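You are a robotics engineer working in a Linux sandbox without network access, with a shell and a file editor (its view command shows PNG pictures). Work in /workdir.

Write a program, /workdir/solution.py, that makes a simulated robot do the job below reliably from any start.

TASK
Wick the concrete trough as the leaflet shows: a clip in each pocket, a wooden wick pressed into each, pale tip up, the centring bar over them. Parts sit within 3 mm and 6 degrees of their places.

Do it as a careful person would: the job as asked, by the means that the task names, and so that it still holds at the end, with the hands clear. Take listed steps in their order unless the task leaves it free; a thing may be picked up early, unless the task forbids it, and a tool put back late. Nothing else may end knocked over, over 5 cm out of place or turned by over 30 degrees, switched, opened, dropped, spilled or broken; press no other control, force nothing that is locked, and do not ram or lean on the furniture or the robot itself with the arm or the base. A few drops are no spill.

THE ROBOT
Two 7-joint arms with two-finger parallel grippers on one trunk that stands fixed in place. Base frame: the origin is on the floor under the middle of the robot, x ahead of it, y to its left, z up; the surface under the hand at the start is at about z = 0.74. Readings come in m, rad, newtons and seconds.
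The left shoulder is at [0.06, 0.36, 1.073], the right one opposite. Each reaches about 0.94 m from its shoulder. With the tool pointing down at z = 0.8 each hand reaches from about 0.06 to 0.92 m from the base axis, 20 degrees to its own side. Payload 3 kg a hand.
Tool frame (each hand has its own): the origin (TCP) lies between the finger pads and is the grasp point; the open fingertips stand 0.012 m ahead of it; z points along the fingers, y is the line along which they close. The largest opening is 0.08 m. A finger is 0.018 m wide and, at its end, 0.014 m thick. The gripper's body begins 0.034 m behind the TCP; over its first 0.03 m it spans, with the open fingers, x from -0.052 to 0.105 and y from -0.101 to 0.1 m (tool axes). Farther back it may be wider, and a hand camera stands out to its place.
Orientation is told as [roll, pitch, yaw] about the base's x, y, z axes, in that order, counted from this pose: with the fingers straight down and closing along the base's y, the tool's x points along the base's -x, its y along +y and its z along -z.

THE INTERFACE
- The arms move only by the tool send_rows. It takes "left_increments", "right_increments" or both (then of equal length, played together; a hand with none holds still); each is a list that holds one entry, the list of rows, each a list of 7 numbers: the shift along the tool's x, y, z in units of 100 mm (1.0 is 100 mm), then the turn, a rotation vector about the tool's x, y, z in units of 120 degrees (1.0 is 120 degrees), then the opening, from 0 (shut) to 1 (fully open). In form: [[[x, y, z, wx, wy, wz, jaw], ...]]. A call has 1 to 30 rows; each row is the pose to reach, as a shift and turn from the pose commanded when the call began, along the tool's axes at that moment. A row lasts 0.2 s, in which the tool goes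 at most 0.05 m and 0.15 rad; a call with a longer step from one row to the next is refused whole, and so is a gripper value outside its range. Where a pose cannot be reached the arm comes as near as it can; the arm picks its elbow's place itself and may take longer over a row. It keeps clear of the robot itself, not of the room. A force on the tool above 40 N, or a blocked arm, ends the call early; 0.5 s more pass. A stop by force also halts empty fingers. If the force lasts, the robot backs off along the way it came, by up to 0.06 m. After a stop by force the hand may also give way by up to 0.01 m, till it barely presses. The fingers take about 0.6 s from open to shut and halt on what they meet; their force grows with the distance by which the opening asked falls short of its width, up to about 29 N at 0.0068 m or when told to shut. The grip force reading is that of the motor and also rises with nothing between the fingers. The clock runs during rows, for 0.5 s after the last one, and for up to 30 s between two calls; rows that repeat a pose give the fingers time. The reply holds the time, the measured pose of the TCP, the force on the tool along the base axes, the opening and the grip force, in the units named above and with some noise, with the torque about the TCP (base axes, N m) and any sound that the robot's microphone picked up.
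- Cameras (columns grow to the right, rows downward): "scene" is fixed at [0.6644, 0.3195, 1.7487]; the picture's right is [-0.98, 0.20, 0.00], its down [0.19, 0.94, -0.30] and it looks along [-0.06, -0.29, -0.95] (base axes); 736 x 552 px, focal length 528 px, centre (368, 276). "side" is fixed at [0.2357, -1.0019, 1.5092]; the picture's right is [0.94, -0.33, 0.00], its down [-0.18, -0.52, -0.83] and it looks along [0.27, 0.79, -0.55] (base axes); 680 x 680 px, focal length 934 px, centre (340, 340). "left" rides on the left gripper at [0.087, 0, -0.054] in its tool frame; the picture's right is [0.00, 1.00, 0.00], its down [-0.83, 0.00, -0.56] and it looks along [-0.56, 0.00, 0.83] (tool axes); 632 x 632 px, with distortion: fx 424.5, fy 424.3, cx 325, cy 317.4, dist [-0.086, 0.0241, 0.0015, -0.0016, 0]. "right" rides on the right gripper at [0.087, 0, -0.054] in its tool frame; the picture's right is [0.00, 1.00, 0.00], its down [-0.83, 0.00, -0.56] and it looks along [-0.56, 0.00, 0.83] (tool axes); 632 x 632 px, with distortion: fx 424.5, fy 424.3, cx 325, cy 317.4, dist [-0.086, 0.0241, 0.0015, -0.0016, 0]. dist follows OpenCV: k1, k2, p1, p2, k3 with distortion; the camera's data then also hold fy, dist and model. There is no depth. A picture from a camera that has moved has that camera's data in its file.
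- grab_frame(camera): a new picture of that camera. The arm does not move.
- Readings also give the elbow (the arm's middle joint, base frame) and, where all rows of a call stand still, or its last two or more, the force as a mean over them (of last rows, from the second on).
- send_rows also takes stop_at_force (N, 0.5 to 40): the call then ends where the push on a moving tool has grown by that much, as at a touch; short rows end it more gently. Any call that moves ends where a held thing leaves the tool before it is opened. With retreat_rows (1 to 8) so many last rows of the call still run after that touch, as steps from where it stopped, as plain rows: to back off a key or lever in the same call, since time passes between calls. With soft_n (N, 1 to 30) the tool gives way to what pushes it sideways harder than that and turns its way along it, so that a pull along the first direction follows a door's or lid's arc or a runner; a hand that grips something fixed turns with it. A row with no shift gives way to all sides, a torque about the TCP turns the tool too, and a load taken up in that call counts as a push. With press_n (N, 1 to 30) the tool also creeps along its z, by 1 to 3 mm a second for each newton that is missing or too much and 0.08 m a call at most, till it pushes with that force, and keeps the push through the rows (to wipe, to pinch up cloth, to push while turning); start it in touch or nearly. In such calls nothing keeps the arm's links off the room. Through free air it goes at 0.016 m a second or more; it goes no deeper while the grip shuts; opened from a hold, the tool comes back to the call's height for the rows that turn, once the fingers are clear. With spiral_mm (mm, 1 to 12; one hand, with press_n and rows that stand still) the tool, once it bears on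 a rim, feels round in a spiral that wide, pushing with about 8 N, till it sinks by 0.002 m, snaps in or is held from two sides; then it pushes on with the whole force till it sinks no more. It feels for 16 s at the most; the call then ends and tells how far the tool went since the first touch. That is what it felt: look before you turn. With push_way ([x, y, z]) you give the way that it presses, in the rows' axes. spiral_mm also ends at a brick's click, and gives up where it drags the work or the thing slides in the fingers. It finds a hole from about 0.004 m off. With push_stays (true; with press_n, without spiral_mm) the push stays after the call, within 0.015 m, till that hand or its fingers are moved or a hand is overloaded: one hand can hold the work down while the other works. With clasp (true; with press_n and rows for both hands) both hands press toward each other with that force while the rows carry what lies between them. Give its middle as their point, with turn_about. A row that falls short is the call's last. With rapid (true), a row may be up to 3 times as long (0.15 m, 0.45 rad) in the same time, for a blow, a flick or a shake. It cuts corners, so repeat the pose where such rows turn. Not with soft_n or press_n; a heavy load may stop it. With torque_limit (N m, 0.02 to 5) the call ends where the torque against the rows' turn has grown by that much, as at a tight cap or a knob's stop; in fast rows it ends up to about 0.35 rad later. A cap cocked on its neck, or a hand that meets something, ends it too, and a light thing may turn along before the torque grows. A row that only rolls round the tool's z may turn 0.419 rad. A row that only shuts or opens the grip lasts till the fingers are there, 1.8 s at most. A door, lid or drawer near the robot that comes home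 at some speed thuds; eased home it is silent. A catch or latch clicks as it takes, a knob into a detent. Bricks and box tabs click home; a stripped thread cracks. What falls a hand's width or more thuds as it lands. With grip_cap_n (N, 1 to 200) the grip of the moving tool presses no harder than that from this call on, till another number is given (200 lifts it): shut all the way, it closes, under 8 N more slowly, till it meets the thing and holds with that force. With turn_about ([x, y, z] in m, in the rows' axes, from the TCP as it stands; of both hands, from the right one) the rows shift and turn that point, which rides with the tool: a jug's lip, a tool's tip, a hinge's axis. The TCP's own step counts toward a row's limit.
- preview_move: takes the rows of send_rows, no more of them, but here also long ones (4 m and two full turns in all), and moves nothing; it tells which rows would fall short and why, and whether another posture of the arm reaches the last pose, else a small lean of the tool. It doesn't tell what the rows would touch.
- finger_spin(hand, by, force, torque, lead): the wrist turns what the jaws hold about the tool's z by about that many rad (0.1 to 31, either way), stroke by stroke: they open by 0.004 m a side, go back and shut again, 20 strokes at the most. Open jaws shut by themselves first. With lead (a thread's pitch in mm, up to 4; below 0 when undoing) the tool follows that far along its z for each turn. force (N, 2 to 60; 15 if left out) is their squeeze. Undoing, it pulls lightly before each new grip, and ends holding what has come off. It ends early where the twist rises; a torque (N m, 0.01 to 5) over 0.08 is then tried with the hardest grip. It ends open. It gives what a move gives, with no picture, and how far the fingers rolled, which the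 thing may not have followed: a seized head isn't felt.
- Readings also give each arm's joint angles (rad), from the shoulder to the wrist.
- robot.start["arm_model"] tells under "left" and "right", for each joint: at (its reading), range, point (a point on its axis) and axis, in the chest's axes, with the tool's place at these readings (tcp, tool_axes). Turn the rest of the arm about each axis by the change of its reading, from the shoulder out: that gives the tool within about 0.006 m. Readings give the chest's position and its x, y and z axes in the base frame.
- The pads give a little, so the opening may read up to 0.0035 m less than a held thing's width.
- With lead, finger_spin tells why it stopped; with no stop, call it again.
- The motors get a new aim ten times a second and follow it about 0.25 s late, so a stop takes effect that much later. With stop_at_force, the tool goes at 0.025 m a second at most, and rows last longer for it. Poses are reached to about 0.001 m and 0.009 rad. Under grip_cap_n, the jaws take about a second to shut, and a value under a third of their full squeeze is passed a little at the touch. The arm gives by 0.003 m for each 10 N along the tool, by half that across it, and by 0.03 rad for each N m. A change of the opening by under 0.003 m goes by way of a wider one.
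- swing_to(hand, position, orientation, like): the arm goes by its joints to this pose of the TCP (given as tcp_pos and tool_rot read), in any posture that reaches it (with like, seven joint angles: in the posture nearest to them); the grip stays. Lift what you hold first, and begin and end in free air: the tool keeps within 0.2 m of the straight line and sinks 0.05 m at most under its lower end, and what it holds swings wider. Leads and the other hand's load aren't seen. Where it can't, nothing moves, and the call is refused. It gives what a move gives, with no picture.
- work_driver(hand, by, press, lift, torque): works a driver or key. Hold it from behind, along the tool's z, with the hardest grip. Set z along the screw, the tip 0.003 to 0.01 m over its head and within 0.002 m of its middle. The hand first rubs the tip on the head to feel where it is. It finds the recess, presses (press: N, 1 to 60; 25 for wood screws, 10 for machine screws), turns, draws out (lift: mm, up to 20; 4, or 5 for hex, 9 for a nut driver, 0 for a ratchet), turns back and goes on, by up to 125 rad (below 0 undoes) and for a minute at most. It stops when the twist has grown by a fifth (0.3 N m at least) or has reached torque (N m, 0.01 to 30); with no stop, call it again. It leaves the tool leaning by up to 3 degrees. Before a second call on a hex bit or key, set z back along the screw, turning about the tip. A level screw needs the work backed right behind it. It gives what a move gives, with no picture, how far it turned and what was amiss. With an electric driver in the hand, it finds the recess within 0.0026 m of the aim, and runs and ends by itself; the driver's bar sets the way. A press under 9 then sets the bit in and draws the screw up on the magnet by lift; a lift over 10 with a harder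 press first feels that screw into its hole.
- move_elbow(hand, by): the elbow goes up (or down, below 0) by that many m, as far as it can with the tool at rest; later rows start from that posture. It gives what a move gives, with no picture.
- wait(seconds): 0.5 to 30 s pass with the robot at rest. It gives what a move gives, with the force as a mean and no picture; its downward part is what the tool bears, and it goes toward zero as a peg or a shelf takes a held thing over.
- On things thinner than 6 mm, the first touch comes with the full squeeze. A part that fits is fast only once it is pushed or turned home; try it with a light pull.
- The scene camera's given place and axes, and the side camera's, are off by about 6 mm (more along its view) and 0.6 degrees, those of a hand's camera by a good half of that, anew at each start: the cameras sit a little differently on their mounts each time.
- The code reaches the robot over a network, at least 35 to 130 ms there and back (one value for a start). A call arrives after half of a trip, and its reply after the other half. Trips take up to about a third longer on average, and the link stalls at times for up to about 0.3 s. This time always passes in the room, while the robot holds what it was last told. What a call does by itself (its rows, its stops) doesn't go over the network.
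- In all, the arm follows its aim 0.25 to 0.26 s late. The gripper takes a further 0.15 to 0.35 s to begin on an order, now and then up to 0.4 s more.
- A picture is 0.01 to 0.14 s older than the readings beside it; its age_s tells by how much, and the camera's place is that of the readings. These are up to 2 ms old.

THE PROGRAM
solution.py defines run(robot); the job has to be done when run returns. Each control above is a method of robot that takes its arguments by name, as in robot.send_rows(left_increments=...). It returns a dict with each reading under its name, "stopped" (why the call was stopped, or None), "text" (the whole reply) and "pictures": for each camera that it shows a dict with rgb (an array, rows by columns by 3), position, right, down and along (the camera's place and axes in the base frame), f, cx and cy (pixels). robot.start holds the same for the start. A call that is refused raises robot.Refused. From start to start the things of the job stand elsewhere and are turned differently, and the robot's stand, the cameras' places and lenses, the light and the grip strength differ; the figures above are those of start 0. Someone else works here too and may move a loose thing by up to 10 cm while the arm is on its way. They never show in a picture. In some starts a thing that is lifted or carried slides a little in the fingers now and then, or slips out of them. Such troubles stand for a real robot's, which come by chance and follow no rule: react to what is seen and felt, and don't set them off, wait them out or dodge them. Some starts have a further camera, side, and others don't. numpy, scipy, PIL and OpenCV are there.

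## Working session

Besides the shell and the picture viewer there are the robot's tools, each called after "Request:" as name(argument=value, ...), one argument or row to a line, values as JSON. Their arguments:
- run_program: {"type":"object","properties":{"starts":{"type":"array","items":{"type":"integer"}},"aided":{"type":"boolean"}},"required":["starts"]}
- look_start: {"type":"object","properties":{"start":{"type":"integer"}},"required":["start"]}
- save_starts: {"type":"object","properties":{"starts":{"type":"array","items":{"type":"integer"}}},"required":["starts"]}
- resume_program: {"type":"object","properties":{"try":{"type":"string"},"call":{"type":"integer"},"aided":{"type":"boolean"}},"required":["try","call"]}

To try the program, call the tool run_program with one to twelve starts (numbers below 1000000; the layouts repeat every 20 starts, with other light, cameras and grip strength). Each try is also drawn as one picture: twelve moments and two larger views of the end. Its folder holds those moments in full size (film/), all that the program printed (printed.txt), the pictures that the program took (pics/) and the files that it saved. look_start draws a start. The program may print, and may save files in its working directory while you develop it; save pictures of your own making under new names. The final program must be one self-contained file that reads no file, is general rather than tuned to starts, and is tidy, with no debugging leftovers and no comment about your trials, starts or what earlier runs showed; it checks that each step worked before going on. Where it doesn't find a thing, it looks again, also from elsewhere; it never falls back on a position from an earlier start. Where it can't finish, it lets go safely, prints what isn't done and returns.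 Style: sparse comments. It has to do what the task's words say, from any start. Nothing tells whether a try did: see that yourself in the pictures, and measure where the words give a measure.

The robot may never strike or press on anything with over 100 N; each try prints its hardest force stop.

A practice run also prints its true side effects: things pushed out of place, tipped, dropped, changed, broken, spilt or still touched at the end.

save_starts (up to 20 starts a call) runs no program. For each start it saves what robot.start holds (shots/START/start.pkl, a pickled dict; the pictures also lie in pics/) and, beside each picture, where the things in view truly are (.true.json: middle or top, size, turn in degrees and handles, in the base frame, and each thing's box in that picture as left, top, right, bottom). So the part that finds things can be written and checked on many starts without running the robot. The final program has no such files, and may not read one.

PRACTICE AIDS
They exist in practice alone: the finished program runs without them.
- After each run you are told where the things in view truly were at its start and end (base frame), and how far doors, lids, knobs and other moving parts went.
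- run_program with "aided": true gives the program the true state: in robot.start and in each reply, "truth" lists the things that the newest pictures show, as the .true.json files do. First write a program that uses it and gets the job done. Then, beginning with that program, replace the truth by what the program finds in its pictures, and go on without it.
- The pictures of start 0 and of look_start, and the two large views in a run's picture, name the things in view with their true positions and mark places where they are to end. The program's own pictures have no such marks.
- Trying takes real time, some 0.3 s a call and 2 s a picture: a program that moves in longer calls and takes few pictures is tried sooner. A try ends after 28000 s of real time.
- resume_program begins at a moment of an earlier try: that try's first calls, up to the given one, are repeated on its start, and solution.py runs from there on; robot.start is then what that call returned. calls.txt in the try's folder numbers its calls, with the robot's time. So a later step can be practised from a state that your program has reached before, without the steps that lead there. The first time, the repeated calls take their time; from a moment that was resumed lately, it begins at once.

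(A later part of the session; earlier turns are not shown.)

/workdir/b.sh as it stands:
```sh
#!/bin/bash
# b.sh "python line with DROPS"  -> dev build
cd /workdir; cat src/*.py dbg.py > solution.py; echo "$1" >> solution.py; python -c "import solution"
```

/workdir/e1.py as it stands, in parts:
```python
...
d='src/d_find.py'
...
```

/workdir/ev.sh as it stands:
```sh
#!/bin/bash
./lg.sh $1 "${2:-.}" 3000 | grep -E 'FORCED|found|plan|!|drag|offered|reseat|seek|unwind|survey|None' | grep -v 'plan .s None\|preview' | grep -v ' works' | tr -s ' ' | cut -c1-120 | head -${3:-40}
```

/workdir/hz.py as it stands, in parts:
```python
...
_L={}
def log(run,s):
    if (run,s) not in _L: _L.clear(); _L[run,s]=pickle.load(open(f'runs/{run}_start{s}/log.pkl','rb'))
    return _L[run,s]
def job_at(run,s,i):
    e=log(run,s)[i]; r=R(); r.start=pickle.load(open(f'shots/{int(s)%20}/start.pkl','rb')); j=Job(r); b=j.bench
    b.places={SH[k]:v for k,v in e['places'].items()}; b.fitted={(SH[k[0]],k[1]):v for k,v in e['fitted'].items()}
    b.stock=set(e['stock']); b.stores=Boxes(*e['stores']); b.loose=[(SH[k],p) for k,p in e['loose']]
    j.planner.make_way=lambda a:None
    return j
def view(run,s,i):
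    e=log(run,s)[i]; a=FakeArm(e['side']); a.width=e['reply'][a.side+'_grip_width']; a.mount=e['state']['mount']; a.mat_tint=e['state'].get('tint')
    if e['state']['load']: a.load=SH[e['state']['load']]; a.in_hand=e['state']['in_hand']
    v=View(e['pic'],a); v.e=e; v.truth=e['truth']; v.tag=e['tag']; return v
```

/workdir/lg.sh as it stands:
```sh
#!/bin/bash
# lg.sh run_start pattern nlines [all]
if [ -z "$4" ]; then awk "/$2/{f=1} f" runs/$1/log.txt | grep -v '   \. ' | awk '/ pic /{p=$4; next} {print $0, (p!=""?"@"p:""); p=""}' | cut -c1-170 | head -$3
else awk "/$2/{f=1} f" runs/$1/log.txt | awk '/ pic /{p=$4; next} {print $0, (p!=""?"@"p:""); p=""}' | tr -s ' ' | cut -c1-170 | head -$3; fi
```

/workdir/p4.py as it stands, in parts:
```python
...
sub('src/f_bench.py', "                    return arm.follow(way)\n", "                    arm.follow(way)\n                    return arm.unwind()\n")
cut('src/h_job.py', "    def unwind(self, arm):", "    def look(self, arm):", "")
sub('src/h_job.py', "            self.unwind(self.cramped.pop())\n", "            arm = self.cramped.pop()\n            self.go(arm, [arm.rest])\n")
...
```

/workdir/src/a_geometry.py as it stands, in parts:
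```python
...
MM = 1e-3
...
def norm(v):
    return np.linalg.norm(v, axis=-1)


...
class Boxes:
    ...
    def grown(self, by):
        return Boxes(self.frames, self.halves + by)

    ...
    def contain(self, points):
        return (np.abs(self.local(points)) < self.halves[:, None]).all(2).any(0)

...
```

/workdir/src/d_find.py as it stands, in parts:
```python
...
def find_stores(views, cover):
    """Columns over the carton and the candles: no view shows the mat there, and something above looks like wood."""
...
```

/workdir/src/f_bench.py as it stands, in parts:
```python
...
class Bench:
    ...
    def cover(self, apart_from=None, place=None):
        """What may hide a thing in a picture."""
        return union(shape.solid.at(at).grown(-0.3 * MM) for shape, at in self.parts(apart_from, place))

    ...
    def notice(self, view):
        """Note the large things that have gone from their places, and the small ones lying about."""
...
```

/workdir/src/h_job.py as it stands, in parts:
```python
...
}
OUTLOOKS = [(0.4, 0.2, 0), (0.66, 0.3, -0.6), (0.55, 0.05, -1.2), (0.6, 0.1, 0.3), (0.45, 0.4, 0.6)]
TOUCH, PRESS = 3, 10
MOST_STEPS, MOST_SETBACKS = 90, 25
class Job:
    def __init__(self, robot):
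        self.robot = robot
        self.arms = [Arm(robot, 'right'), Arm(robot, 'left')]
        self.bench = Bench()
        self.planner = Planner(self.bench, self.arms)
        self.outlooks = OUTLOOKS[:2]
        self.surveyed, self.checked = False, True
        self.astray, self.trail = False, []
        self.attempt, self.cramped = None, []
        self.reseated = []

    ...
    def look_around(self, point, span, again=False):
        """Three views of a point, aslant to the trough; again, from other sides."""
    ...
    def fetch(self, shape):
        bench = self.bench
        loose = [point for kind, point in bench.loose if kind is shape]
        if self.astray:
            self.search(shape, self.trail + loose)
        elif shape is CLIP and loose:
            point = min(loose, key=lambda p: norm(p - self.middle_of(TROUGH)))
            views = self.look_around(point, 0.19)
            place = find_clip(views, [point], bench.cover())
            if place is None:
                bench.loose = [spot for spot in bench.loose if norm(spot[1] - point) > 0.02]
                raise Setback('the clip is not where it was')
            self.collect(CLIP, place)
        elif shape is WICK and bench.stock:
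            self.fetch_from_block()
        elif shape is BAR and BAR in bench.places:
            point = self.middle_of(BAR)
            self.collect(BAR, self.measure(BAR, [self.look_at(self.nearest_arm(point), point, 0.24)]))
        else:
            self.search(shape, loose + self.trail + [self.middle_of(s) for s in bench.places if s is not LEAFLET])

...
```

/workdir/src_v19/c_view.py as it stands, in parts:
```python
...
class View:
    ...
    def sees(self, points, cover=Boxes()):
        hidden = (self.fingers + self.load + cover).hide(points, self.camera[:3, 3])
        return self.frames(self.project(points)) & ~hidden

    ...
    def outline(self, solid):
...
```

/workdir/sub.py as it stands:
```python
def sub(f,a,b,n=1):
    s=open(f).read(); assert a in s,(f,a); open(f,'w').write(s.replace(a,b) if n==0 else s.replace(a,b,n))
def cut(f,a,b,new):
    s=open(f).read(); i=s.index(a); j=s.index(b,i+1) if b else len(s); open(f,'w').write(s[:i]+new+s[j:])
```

View /workdir/pics/m.png

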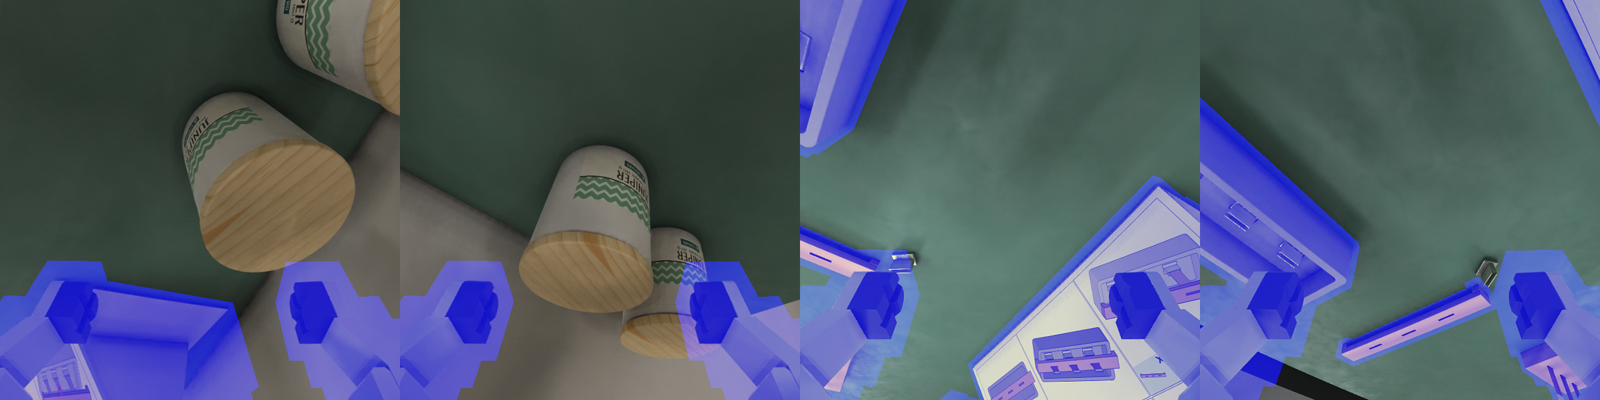

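```bash
cd /workdir && cat > mk_survey.py <<'EOF'
# keep only the survey pictures of each run, for quick offline checks
import pickle, glob, os
os.makedirs('sv', exist_ok=True)
for f in sorted(glob.glob('runs/*_start*/log.pkl')):
    name = f.split('/')[1]
    if os.path.exists(f'sv/{name}.pkl'): continue
    L = pickle.load(open(f, 'rb'))
    if len(L) > 16: pickle.dump(L[:17], open(f'sv/{name}.pkl', 'wb'))
EOF
python mk_survey.py; cat > g14.py <<'EOF'
from hz import *
import hz
np.set_printoptions(precision=0, suppress=True)
def load(f):
    run,s=f[3:-4].split('_start'); L=pickle.load(open(f,'rb')); hz._L.clear(); hz._L[run,s]=L
    mounts={}
    vs=[view(run,s,i) for i in range(16)]
    return run,s,job_at(run,s,16),vs
if __name__=='__main__':
  for f in sorted(glob.glob('sv/*.pkl')):
    run,s,j,vs=load(f); b=j.bench
    T={(t['name'],tuple(t['centre'])) for v in vs for t in v.truth or [] if t['name'] in('candle','sealed wax carton')}
    C=[np.array(t['centre']) for v in vs for t in v.truth or [] if t['name']=='wick clip']
    st=find_stores(vs[:6],b.cover().grown(0.008)).grown(0.008); b.stores=st; b.loose=[]
    for v in vs[:6]: b.notice(v); b.moved.clear()
    miss=[(n[:6],c[:2],sum(int(v.sees(np.array([c]))[0]) for v in vs[:6])) for n,c in T if not st.contain(np.array(c))[0]]
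    false=[(k.name,p[:2]/MM) for k,p in b.loose if min(norm((p-c)[:2]) for c in C)>0.02]
    if miss or false or len(b.loose)-len(false)!=3: print(run,s,len(T),'missed',miss,'false',false,'clips',len(b.loose)-len(false))
EOF
ls sv | wc -l; python g14.py | sed 's/array//g'
```

```text
30
014 14 0 missed [] false [('wick', ([ 420., -160.])), ('wick', ([ 821., -589.])), ('clip', ([ 642., -257.]))] clips 3
015 3 0 missed [] false [('wick', ([ 816., -587.])), ('clip', ([ 535., -301.]))] clips 3
017 3 0 missed [] false [('wick', ([ 817., -586.])), ('clip', ([ 535., -300.]))] clips 3
019 3 0 missed [] false [('wick', ([ 818., -586.])), ('clip', ([ 535., -303.]))] clips 3
019 5 2 missed [('candle', (0.888, 0.52), 1)] false [('clip', ([865., 499.]))] clips 3
019 7 1 missed [] false [('wick', ([ 831., -624.]))] clips 3
020 3 0 missed [] false [('wick', ([ 817., -587.])), ('clip', ([ 535., -300.]))] clips 3
020 5 2 missed [('candle', (0.888, 0.52), 1)] false [('clip', ([865., 498.])), ('clip', ([ 697., -134.]))] clips 3
021 3 0 missed [] false [('wick', ([ 816., -587.])), ('clip', ([ 535., -299.]))] clips 3
022 24 2 missed [('candle', (0.888, 0.52), 1)] false [('clip', ([862., 495.]))] clips 3
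022 27 1 missed [] false [('wick', ([ 830., -620.]))] clips 3
022 32 1 missed [] false [('clip', ([ 646., -203.]))] clips 3
022 33 0 missed [] false [('clip', ([528.,  80.])), ('clip', ([ 688., -144.]))] clips 3
022 35 1 missed [] false [('clip', ([ 741., -305.])), ('clip', ([594.,  44.]))] clips 3
```

```bash
cd /workdir && cat > g15.py <<'EOF'
from g14 import *
from PIL import Image
rows=[]
for f in sys.argv[1:]:
    run,s,j,vs=load(f'sv/{f}.pkl'); b=j.bench; ims=[]
    for v in [v for v in vs if v.tag=='survey']:
        im=np.clip(v.rgb*1.3,0,255).astype(np.uint8); im[v.outline(b.stores),2]=230; ims.append(cv2.resize(im,(1800//8,)*2,interpolation=cv2.INTER_AREA))
    rows.append(np.hstack(ims))
Image.fromarray(np.vstack(rows)).save('pics/m.png')
EOF
python g15.py 022_start32 022_start27 021_start3; python - <<'EOF'
import json,glob
from collections import Counter
c=Counter()
for s in range(20):
    T={(t['name'],tuple(t['centre']),tuple(t['size'])) for f in glob.glob(f'/workdir/shots/{s}/pics/*.true.json') for t in (lambda d: d if isinstance(d,list) else d.get('things',d))(json.load(open(f))) if t['name'] in ('candle','sealed wax carton')}
    c.update(T)
for k in sorted(c): print(k,c[k])
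EOF
```

```text
('candle', (0.888, 0.52, 0.78), (0.072, 0.072, 0.079)) 1
('sealed wax carton', (0.888, -0.5, 0.81), (0.2, 0.13, 0.14)) 1
('sealed wax carton', (0.888, -0.4, 0.81), (0.2, 0.13, 0.14)) 3
('sealed wax carton', (0.888, -0.35, 0.81), (0.2, 0.13, 0.14)) 1
('sealed wax carton', (0.938, -0.35, 0.81), (0.2, 0.13, 0.14)) 1
```

View /workdir/pics/m.png

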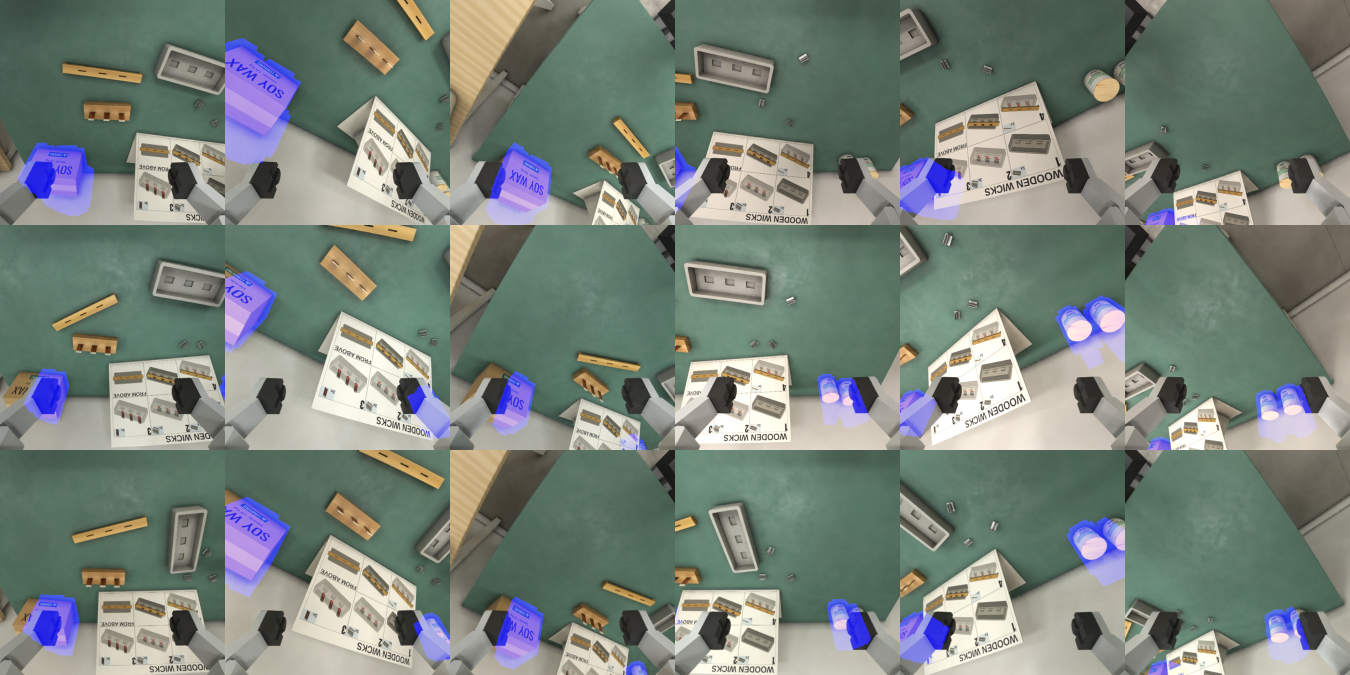

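```bash
cd /workdir && cat > p5.py <<'EOF'
from sub import *
sub('src/h_job.py', "OUTLOOKS = [(0.4, 0.2, 0), (0.66, 0.3, -0.6), (0.55, 0.05, -1.2), (0.6, 0.1, 0.3), (0.45, 0.4, 0.6)]\n",
'''# x, y and yaw of the left hand for looking over the table; the right hand mirrors them.
OUTLOOKS = [(0.4, 0.2, 0), (0.66, 0.3, -0.6), (0.66, 0.36, 0.5), (0.7, 0.56, 0)]
FURTHER_OUTLOOKS = [(0.55, 0.05, -1.2), (0.6, 0.1, 0.3), (0.45, 0.4, 0.6)]
''')
sub('src/h_job.py', "self.outlooks = OUTLOOKS\n", "self.outlooks = OUTLOOKS + FURTHER_OUTLOOKS\n")
sub('src/h_job.py', "self.outlooks = OUTLOOKS[:2]", "self.outlooks = OUTLOOKS")
sub('src/h_job.py', '''            views = self.look_around(point, 0.19)
''', '''            self.astray, self.trail = True, [point]
            views = self.look_around(point, 0.19)
''')
EOF
python p5.py && ./b.sh "DROPS = {'clip': (0.75, 1.05), 'wick': (0.75, 1.0)}; SEED = 4"
```

```text
(no output)
```

Request:
run_program(
  starts=[25,29,31,34,36,37,38,39],
  aided=true,
)

```text
start 25: the program ran to its end; ended at 1205 s after 747 calls; force stops 0; side effects: none; picture: runs/023_start25/film.png
truly, at the start (base frame, m): concrete trough middle [0.662, 0.182, 0.763], turned -107.0 degrees; wick clip middle [0.505, -0.028, 0.751], turned 92.0 degrees; wick clip middle [0.456, 0.124, 0.751], turned -36.0 degrees; wick clip middle [0.549, 0.046, 0.751], turned -123.0 degrees; centring bar middle [0.347, -0.073, 0.748], turned 149.0 degrees; wooden wick middle [0.668, -0.076, 0.781], turned -102.0 degrees; wooden wick middle [0.658, -0.125, 0.781], turned -102.0 degrees; wooden wick middle [0.647, -0.174, 0.781], turned -102.0 degrees; wick block middle [0.659, -0.125, 0.753], turned -102.0 degrees
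truly, at the end (base frame, m): concrete trough middle [0.662, 0.182, 0.763], turned -107.0 degrees; wick clip middle [0.681, 0.242, 0.758], turned -107.0 degrees; wick clip middle [0.661, 0.182, 0.758], turned -107.0 degrees; wick clip middle [0.643, 0.123, 0.758], turned -107.0 degrees; centring bar middle [0.661, 0.182, 0.785], turned 72.0 degrees; wooden wick middle [0.643, 0.123, 0.786], turned -107.0 degrees; wooden wick middle [0.661, 0.182, 0.786], turned -107.0 degrees; wooden wick middle [0.681, 0.242, 0.786], turned -107.0 degrees
Setback: the trough is not where it was.
forced clip 0.99
Setback: dropped for a test.
Setback: the clip slipped out of the fingers.
forced wick 0.85
Setback: dropped for a test.
The trough is wicked.
cpu 195 s, robot 1205 s, 167 pictures

start 29: the program ran to its end; ended at 651 s after 451 calls; force stops 0; side effects: none; picture: runs/023_start29/film.png
truly, at the start (base frame, m): concrete trough middle [0.576, 0.112, 0.763], turned -141.0 degrees; wick clip middle [0.608, 0.328, 0.751], turned 35.0 degrees; wick clip middle [0.52, 0.316, 0.751], turned 176.0 degrees; wick clip middle [0.665, 0.26, 0.751], turned 70.0 degrees; centring bar middle [0.392, -0.133, 0.748], turned -103.0 degrees; wooden wick middle [0.578, -0.047, 0.781], turned -82.0 degrees; wooden wick middle [0.585, -0.096, 0.781], turned -82.0 degrees; wooden wick middle [0.592, -0.146, 0.781], turned -82.0 degrees; wick block middle [0.586, -0.096, 0.753], turned -82.0 degrees; sealed wax carton middle [0.888, -0.35, 0.81], turned -96.0 degrees; wooden lid middle [0.888, 0.57, 0.819], turned -96.0 degrees; leaflet middle [0.861, 0.08, 0.873], turned -96.0 degrees; candle middle [0.888, 0.57, 0.78], turned -96.0 degrees
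truly, at the end (base frame, m): concrete trough middle [0.575, 0.112, 0.763], turned -142.0 degrees; wick clip middle [0.624, 0.151, 0.758], turned 38.0 degrees; wick clip middle [0.576, 0.112, 0.758], turned 38.0 degrees; wick clip middle [0.527, 0.073, 0.758], turned 38.0 degrees; centring bar middle [0.576, 0.111, 0.785], turned -141.0 degrees; wooden wick middle [0.527, 0.073, 0.786], turned 38.0 degrees; wooden wick middle [0.576, 0.112, 0.786], turned -142.0 degrees; wooden wick middle [0.624, 0.151, 0.786], turned -142.0 degrees
forced clip 0.77
Setback: dropped for a test.
forced wick 0.92
Setback: dropped for a test.
The trough is wicked.
cpu 82 s, robot 651 s, 102 pictures

start 31: the program ran to its end; ended at 1149 s after 706 calls; force stops 0; side effects: none; picture: runs/023_start31/film.png
truly, at the start (base frame, m): concrete trough middle [0.487, 0.211, 0.763], turned 10.0 degrees; wick clip middle [0.772, 0.185, 0.751], turned -86.0 degrees; wick clip middle [0.653, 0.074, 0.751], turned 10.0 degrees; wick clip middle [0.684, 0.39, 0.751], turned 49.0 degrees; centring bar middle [0.404, -0.139, 0.748], turned -40.0 degrees; wooden wick middle [0.671, -0.096, 0.781], turned -89.0 degrees; wooden wick middle [0.672, -0.146, 0.781], turned -89.0 degrees; wooden wick middle [0.674, -0.196, 0.781], turned -89.0 degrees; wick block middle [0.673, -0.146, 0.753], turned -89.0 degrees; leaflet middle [0.822, -0.064, 0.873], turned -90.0 degrees; wooden lid middle [0.888, 0.47, 0.819], turned -96.0 degrees
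truly, at the end (base frame, m): concrete trough middle [0.487, 0.211, 0.763], turned 10.0 degrees; wick clip middle [0.425, 0.2, 0.758], turned -170.0 degrees; wick clip middle [0.547, 0.221, 0.758], turned 10.0 degrees; wick clip middle [0.487, 0.21, 0.758], turned 9.0 degrees; centring bar middle [0.486, 0.21, 0.785], turned 10.0 degrees; wooden wick middle [0.487, 0.21, 0.786], turned 10.0 degrees; wooden wick middle [0.425, 0.2, 0.786], turned 9.0 degrees; wooden wick middle [0.547, 0.221, 0.786], turned 9.0 degrees
forced clip 0.79
Setback: dropped for a test.
forced wick 0.82
Setback: dropped for a test.
The trough is wicked.
cpu 113 s, robot 1149 s, 135 pictures

start 34: the program ran to its end; ended at 1503 s after 1150 calls; force stops 0; side effects: none; picture: runs/023_start34/film.png
truly, at the start (base frame, m): concrete trough middle [0.527, 0.124, 0.763], turned 8.0 degrees; wick clip middle [0.616, -0.009, 0.751], turned 17.0 degrees; wick clip middle [0.576, 0.31, 0.751], turned -53.0 degrees; wick clip middle [0.431, 0.408, 0.751], turned -94.0 degrees; centring bar middle [0.394, -0.163, 0.748], turned 95.0 degrees; wooden wick middle [0.57, -0.225, 0.781], turned -57.0 degrees; wooden wick middle [0.597, -0.267, 0.781], turned -57.0 degrees; wooden wick middle [0.624, -0.309, 0.781], turned -57.0 degrees; wick block middle [0.598, -0.267, 0.753], turned -57.0 degrees; leaflet middle [0.845, 0.03, 0.873], turned -86.0 degrees; sealed wax carton middle [0.888, -0.5, 0.81], turned -96.0 degrees
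truly, at the end (base frame, m): concrete trough middle [0.52, 0.127, 0.763], turned 8.0 degrees; wick clip middle [0.582, 0.135, 0.758], turned 8.0 degrees; wick clip middle [0.539, 0.168, 0.797], turned -18.0 degrees; wick clip middle [0.52, 0.127, 0.758], turned 8.0 degrees; centring bar middle [0.394, -0.163, 0.748], turned 95.0 degrees; wooden wick middle [0.57, -0.225, 0.781], turned -57.0 degrees; wooden wick middle [0.597, -0.267, 0.781], turned -57.0 degrees; wooden wick middle [0.624, -0.309, 0.781], turned -57.0 degrees
forced clip 0.78
Setback: dropped for a test.
Setback: the left arm did not get there.
Setback: the left arm did not get there.
Setback: the left arm did not get there.
Setback: the left arm did not get there.
Setback: the left arm did not get there.
Setback: the left arm did not get there.
Setback: the left arm did not get there.
Setback: the left arm did not get there.
Setback: the left arm did not get there.
Setback: the left arm did not get there.
Setback: the left arm did not get there.
Not done: 1 x clip not in place, 3 x wick not in place, 1 x centring bar not in place.
cpu 417 s, robot 1503 s, 217 pictures

start 36: the program ran to its end; ended at 742 s after 509 calls; force stops 0; side effects: none; picture: runs/023_start36/film.png
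truly, at the start (base frame, m): concrete trough middle [0.494, 0.131, 0.763], turned -11.0 degrees; wick clip middle [0.608, -0.067, 0.751], turned 112.0 degrees; wick clip middle [0.706, 0.056, 0.751], turned 150.0 degrees; wick clip middle [0.583, 0.244, 0.751], turned 6.0 degrees; centring bar middle [0.493, -0.186, 0.748], turned 116.0 degrees; wooden wick middle [0.709, -0.133, 0.781], turned -71.0 degrees; wooden wick middle [0.725, -0.18, 0.781], turned -71.0 degrees; wooden wick middle [0.741, -0.227, 0.781], turned -71.0 degrees; wick block middle [0.726, -0.18, 0.753], turned -71.0 degrees; leaflet middle [0.849, 0.208, 0.873], turned -88.0 degrees; sealed wax carton middle [0.888, -0.4, 0.81], turned -96.0 degrees
truly, at the end (base frame, m): concrete trough middle [0.492, 0.131, 0.763], turned -11.0 degrees; wick clip middle [0.431, 0.143, 0.758], turned 169.0 degrees; wick clip middle [0.492, 0.13, 0.758], turned 170.0 degrees; wick clip middle [0.553, 0.119, 0.758], turned -10.0 degrees; centring bar middle [0.492, 0.131, 0.785], turned 169.0 degrees; wooden wick middle [0.431, 0.143, 0.786], turned -11.0 degrees; wooden wick middle [0.553, 0.119, 0.786], turned -10.0 degrees; wooden wick middle [0.492, 0.13, 0.786], turned -10.0 degrees
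forced clip 0.95
Setback: dropped for a test.
forced wick 0.86
Setback: dropped for a test.
Setback: the wick slipped out of the fingers.
The trough is wicked.
cpu 82 s, robot 742 s, 113 pictures

start 37: the program ran to its end; ended at 604 s after 436 calls; force stops 0; side effects: none; picture: runs/023_start37/film.png
truly, at the start (base frame, m): concrete trough middle [0.567, 0.185, 0.763], turned 69.0 degrees; wick clip middle [0.558, 0.034, 0.751], turned 128.0 degrees; wick clip middle [0.751, 0.294, 0.751], turned 164.0 degrees; wick clip middle [0.434, 0.395, 0.751], turned -79.0 degrees; centring bar middle [0.619, -0.315, 0.748], turned -178.0 degrees; wooden wick middle [0.667, 0.016, 0.781], turned -98.0 degrees; wooden wick middle [0.66, -0.034, 0.781], turned -98.0 degrees; wooden wick middle [0.653, -0.083, 0.781], turned -98.0 degrees; wick block middle [0.661, -0.034, 0.753], turned -98.0 degrees; leaflet middle [0.859, 0.035, 0.873], turned -87.0 degrees
truly, at the end (base frame, m): concrete trough middle [0.569, 0.185, 0.763], turned 68.0 degrees; wick clip middle [0.546, 0.126, 0.758], turned 68.0 degrees; wick clip middle [0.569, 0.185, 0.758], turned 69.0 degrees; wick clip middle [0.592, 0.242, 0.758], turned -112.0 degrees; centring bar middle [0.569, 0.185, 0.785], turned -112.0 degrees; wooden wick middle [0.592, 0.242, 0.786], turned -112.0 degrees; wooden wick middle [0.569, 0.185, 0.786], turned -112.0 degrees; wooden wick middle [0.546, 0.126, 0.786], turned -112.0 degrees
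forced clip 0.83
Setback: dropped for a test.
Setback: the clip slipped out of the fingers.
Setback: the left arm was stopped.
Setback: the clip is not where it was.
forced wick 0.83
Setback: dropped for a test.
The trough is wicked.
cpu 79 s, robot 604 s, 106 pictures

start 38: the program ran to its end; ended at 828 s after 543 calls; force stops 0; side effects: none; picture: runs/023_start38/film.png
truly, at the start (base frame, m): concrete trough middle [0.726, 0.08, 0.763], turned 71.0 degrees; wick clip middle [0.725, 0.282, 0.751], turned 3.0 degrees; wick clip middle [0.651, 0.278, 0.751], turned 161.0 degrees; wick clip middle [0.597, 0.148, 0.751], turned 178.0 degrees; centring bar middle [0.48, 0.032, 0.748], turned 90.0 degrees; wooden wick middle [0.658, -0.201, 0.781], turned -81.0 degrees; wooden wick middle [0.666, -0.251, 0.781], turned -81.0 degrees; wooden wick middle [0.674, -0.3, 0.781], turned -81.0 degrees; wick block middle [0.667, -0.251, 0.753], turned -81.0 degrees
truly, at the end (base frame, m): concrete trough middle [0.725, 0.08, 0.763], turned 71.0 degrees; wick clip middle [0.725, 0.08, 0.758], turned -109.0 degrees; wick clip middle [0.746, 0.139, 0.758], turned 71.0 degrees; wick clip middle [0.705, 0.022, 0.758], turned 71.0 degrees; centring bar middle [0.725, 0.081, 0.785], turned 71.0 degrees; wooden wick middle [0.705, 0.022, 0.786], turned -109.0 degrees; wooden wick middle [0.725, 0.08, 0.786], turned -109.0 degrees; wooden wick middle [0.746, 0.139, 0.786], turned 71.0 degrees
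forced clip 0.84
Setback: dropped for a test.
forced wick 0.82
Setback: dropped for a test.
Setback: the wick slipped out of the fingers.
Setback: the centring bar is not where it was.
The trough is wicked.
cpu 98 s, robot 828 s, 120 pictures

start 39: the program ran to its end; ended at 892 s after 525 calls; force stops 0; side effects: none; picture: runs/023_start39/film.png
truly, at the start (base frame, m): concrete trough middle [0.609, 0.072, 0.763], turned 152.0 degrees; wick clip middle [0.779, 0.061, 0.751], turned 21.0 degrees; wick clip middle [0.71, 0.261, 0.751], turned 47.0 degrees; wick clip middle [0.587, 0.272, 0.751], turned -155.0 degrees; centring bar middle [0.431, -0.22, 0.748], turned -44.0 degrees; wooden wick middle [0.665, -0.215, 0.781], turned -101.0 degrees; wooden wick middle [0.655, -0.264, 0.781], turned -101.0 degrees; wooden wick middle [0.646, -0.313, 0.781], turned -101.0 degrees; wick block middle [0.656, -0.264, 0.753], turned -101.0 degrees; leaflet middle [0.921, 0.016, 0.873], turned -90.0 degrees
truly, at the end (base frame, m): concrete trough middle [0.609, 0.072, 0.763], turned 152.0 degrees; wick clip middle [0.554, 0.101, 0.758], turned -28.0 degrees; wick clip middle [0.609, 0.072, 0.758], turned 152.0 degrees; wick clip middle [0.664, 0.042, 0.758], turned 152.0 degrees; centring bar middle [0.431, -0.22, 0.748], turned -44.0 degrees; wooden wick middle [0.554, 0.101, 0.786], turned -28.0 degrees; wooden wick middle [0.609, 0.072, 0.786], turned -27.0 degrees; wooden wick middle [0.634, 0.042, 0.754], turned 57.0 degrees
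forced clip 0.81
Setback: dropped for a test.
Setback: the clip is not where it was.
forced wick 0.89
Setback: dropped for a test.
Setback: the fingers cannot get at the wick.
Setback: the fingers cannot get at the wick.
Setback: the fingers cannot get at the wick.
Setback: the fingers cannot get at the wick.
Setback: the fingers cannot get at the wick.
Setback: the fingers cannot get at the wick.
Setback: the fingers cannot get at the wick.
Setback: the fingers cannot get at the wick.
Setback: the fingers cannot get at the wick.
Not done: 1 x wick not in place, 1 x centring bar not in place.
cpu 240 s, robot 892 s, 135 pictures
```

```bash
cd /workdir; ./ev.sh 023_start34 FORCED 26 | cut -c1-100; grep -B4 -m1 Cramp runs/023_start34/log.txt | tr -s ' ' | cut -c1-260; echo; ./ev.sh 023_start25 FORCED 22 | cut -c1-100; echo; ./ev.sh 023_start31 FORCED 24| cut -c1-100; echo; ./ev.sh 023_start39 'DROP wick' 4
```

```text
 189.3 FORCED DROP clip 0.78 
 190.9 ! Slip('dropped for a test') 
 204.0 found clip None @37
 221.1 found clip [430.26 409.01 752.17] tilt 2 like 0.73 sup 0.72 7s [ 0.74 -1.01 -1.17 0. ] @40
 328.2 found clip None @51
 344.6 found clip None @54
 369.6 found clip None @57
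 385.4 found clip None @60
 409.0 found clip None @63
 409.0 ! Cramp('the left arm did not get there') 
 436.3 found clip None @66
 451.6 found clip None @69
 469.1 found clip None @72
 490.4 found clip None @75
 516.5 found clip None @78
 516.5 ! Cramp('the left arm did not get there') 
 542.1 found clip None @81
 557.2 found clip None @84
 578.8 found clip None @87
 593.5 found clip None @90
 615.1 found clip None @93
 615.1 ! Cramp('the left arm did not get there') 
 642.0 found clip None @96
 658.1 found clip None @99
 676.4 found clip None @102
 697.9 found clip None @105
 409.0 #282 preview left hand would fall short: row 8, 9, 10, 11, 12 (row 8: joint 2, 7 at its end (1 is at the shoulder); short by 0.001 m and 1.501 rad; another posture of the arm reaches the last pose)
 409.0 #283 preview left hand would fall short: row 8, 9, 10, 11, 12 (row 8: joint 2, 7 at its end (1 is at the shoulder); short by 0.0 m and 1.78 rad; another posture of the arm reaches the last pose)
 409.0 #284 preview left hand would fall short: row 7, 8, 9, 10 (row 7: joint 2, 7 at its end (1 is at the shoulder); short by 0.015 m and 1.641 rad; another posture of the arm reaches the last pose)
 409.0 #285 preview left hand would fall short: row 8, 9, 10, 11, 12 (row 8: joint 2, 7 at its end (1 is at the shoulder); short by 0.001 m and 1.501 rad; another posture of the arm reaches the last pose)
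 409.0 ! Cramp('the left arm did not get there')

 290.3 FORCED DROP clip 0.99 
 291.9 ! Slip('dropped for a test') 
 302.3 found clip [672.03 246.47 759.16] tilt 93 like 0.60 sup 0.54 7s [-1.03 -0.47 -0.16 89. ] @64
 302.3 plan 2s left w5/17 [ 1.48 15.37 2.5 ] lean 3>3 tilt 93 [484.64 129.95 754.01] 
 330.7 plan 0s left w5/17 [ 1.22 16.35 2.5 ] lean 1>1 tilt 90 [489.96 115.33 753.86] 
 342.1 ! Slip('the clip slipped out of the fingers') @67
 354.7 found clip [457.02 130.14 746.87] tilt 111 like 0.61 sup 0.77 5s [ -1.02 -0.14 0.13 109. ] @7
 354.7 plan 0s left w25/38 [ 0. 11.93 7. ] lean 51>30 tilt 30 [440. 5.5 747.14] 
 378.1 plan 0s left w25/38 [ 0. -12.22 6.63] lean 51>30 tilt 30 [440. 125.5 747.14] 
 420.7 found clip [440.64 127.58 751.9 ] tilt 2 like 0.68 sup 0.70 5s [-0.64 -0.58 -0.9 0. ] @76
 544.0 FORCED DROP wick 0.85 
 545.8 ! Slip('dropped for a test') 
 556.0 found wick [675.64 128.87 777.57] tilt 42 like 0.74 sup 0.69 4s [-0.64 0.13 0.43 42. ] @97
 556.0 plan 3s left w18/31 [ 0. 5.14 61.13] lean 2>2 tilt 42 [509.85 219.63 743.63] 
 579.7 plan 0s left w18/31 [ 0. -3.93 60.21] lean 2>2 tilt 42 [509.52 219.35 743.59] 
 608.3 found wick [522.83 194.2 741.05] tilt 91 like 0.79 sup 0.74 4s [-0.83 -0.2 -0.05 90. ] @103
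 608.3 plan 2s left w18/31 [ 0. 15. 11.] lean 1>1 tilt 91 [504.89 269.34 744.72] 
 637.3 plan 0s left w18/31 [ 0. -10.83 11.35] lean 0>0 tilt 90 [504.85 269.32 743.96] 
 665.9 found wick [520.22 239.52 740.77] tilt 90 like 0.77 sup 0.83 4s [-0.22 -0.52 0.23 90. ] @109
 665.9 plan 1s left w18/31 [ 0. 15. 33.] lean 1>1 tilt 90 [464.93 149.36 743.99] 
 695.6 plan 0s left w18/31 [ 0. -11.47 33.26] lean 0>0 tilt 90 [465. 149.39 743.91] 
 725.9 found wick [480.22 119.62 740.5 ] tilt 90 like 0.79 sup 0.73 4s [-1.22 0.38 0.5 90. ] @115

 239.9 FORCED DROP clip 0.79 
 241.5 ! Slip('dropped for a test') 
 255.6 found clip [512.38 236.19 765.08] tilt 94 like 0.51 sup 0.69 6s [ 0.62 -0.19 0.92 94. ] @47
 270.5 plan 0s right w6/13 [-9.46 0. 22. ] lean 34>50 tilt 10 [520. -38.09 744.93] 
 289.4 plan 0s right w6/13 [ 8.7 0. 21.61] lean 34>50 tilt 10 [520. -38.09 744.93] 
 318.5 found clip [520.27 -39.4 751.23] tilt 2 like 0.73 sup 0.77 5s [ 0.73 -0.6 -0.23 0. ] @53
 396.1 plan 3s right w18/31 [ 0. 0. 55.] lean 0>0 tilt 0 [480. 40. 743.] 
 413.8 plan 0s right w18/31 [-0. 0.43 55.18] lean 1>1 tilt 1 [480.31 39.93 743.09] 
 443.4 found wick [481.12 3.6 741.08] tilt 89 like 0.84 sup 0.75 4s [-0.12 -0.6 -0.08 90. ] @67
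 457.0 plan 0s left w18/31 [ 0. 15. 11.] lean 1>45 tilt 45 [600. 76.77 853.23] 
 476.6 plan 0s left w18/31 [ 0. -12.18 10.55] lean 0>45 tilt 45 [600. 76.77 853.23] 
 495.1 offered wick [600.26 53.62 876.32] tilt 45 like 0.78 sup 0.89 1s [ 0.74 -0.62 0.68 45. ] @72
 525.6 FORCED DROP wick 0.82 
 527.0 ! Slip('dropped for a test') 
 546.0 found wick [489.31 122.58 741.58] tilt 91 like 0.73 sup 0.78 4s [ 0.69 -0.58 -0.58 90. ] @75
 546.0 plan 2s left w18/31 [ 0. 15. 55.] lean 1>1 tilt 91 [525.63 -7.49 744.62] 
 577.4 plan 0s left w18/31 [ 0. -11.56 54.88] lean 1>1 tilt 91 [525.63 -7.49 744.4 ] 
 607.8 found wick [520.42 -40.18 741.23] tilt 91 like 0.85 sup 0.75 4s [ 0.58 -0.82 -0.23 90. ] @81
 607.8 plan 0s left w18/31 [ 0. 15. 11.] lean 1>45 tilt 45 [520. 36.77 853.23] 
 630.7 plan 0s left w18/31 [ 0. -11.27 10.77] lean 1>45 tilt 45 [520. 36.77 853.23] 
 658.8 offered wick [521.01 10.73 875.22] tilt 49 like 0.69 sup 0.79 1s [-0.01 0.27 -0.22 49. ] @86
 735.6 plan 3s right w18/31 [ 0. 0. 55.] lean 0>0 tilt 0 [600.01 40. 743. ] 
 751.7 plan 0s right w18/31 [-0. 0.01 54.92] lean 0>0 tilt 0 [600.1 40.09 743.03] 
 780.7 found wick [601.02 5.05 740.84] tilt 89 like 0.78 sup 0.75 4s [-0.02 -0.05 0.16 90. ] @98

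 610.1 FORCED DROP wick 0.89 
 611.5 ! Slip('dropped for a test') 
 621.6 found wick None @98
 634.2 found wick None @101
```

```bash
cd /workdir && pv() { awk "\$1>=$2 && \$1<=$3" runs/$1/log.txt | grep 'preview\|plan' | sed 's/.*preview \([a-z]*\).*row [0-9]*: /\1 /; s/(1 is at the shoulder)//; s/; another.*//' | cut -c1-90 | uniq -c | head -$4; }; pv 023_start31 380 397 12; echo; pv 023_start25 607 609 8; echo; pv 023_start25 665 667 5; grep -c preview runs/023_start*/log.txt | tr '\n' ' '; grep 'plan' runs/019_start11/log.txt | tr -s ' ' | sed -n '7,12p'; grep -n -B3 'plan 3s right w18' runs/023_start31/log.txt | tr -s ' ' | cut -c1-100 | head -5; grep -B40 -m1 'plan 3s right w18' runs/023_start31/log.txt | grep pic | tail -1
```

```text
      2  387.3   plan 0s None
      1  396.1   plan 3s right w18/31 [ 0.  0. 55.] lean 0>0 tilt 0 [480.  40. 743.] 

      2  608.3   plan 0s None
      1  608.3   plan 2s left w18/31 [ 0. 15. 11.] lean 1>1 tilt 91 [504.89 269.34 744.72] 

      2  665.9   plan 0s None
      1  665.9   plan 1s left w18/31 [ 0. 15. 33.] lean 1>1 tilt 90 [464.93 149.36 743.99] 
runs/023_start25/log.txt:0 runs/023_start29/log.txt:0 runs/023_start31/log.txt:3 runs/023_start34/log.txt:330 runs/023_start36/log.txt:0 runs/023_start37/log.txt:0 runs/023_start38/log.txt:0 runs/023_start39/log.txt:0  255.0 plan 0s left w6/19 [ 0.46 0. 21.05] lean 25>25 tilt 0 [424.58 199.84 746.51] works
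 298.1 plan 0s None
 298.1 plan 0s None
 307.2 plan 4s right w18/31 [ 0. 0. 55.] lean 0>0 tilt 0 [480. 40.01 743. ] 
 323.3 plan 0s None
 323.3 plan 0s None
266- 387.3 plan 0s None
267- 387.3 plan 0s None
268- 396.1 #268 . l 22 [ 401.6 618. 1098.7] w80.0 e1.2,-1.5,-1.1 q-0.3 
269: 396.1 plan 3s right w18/31 [ 0. 0. 55.] lean 0>0 tilt 0 [480. 40. 743.] 
--
 387.3 #266 pic 61 left
```

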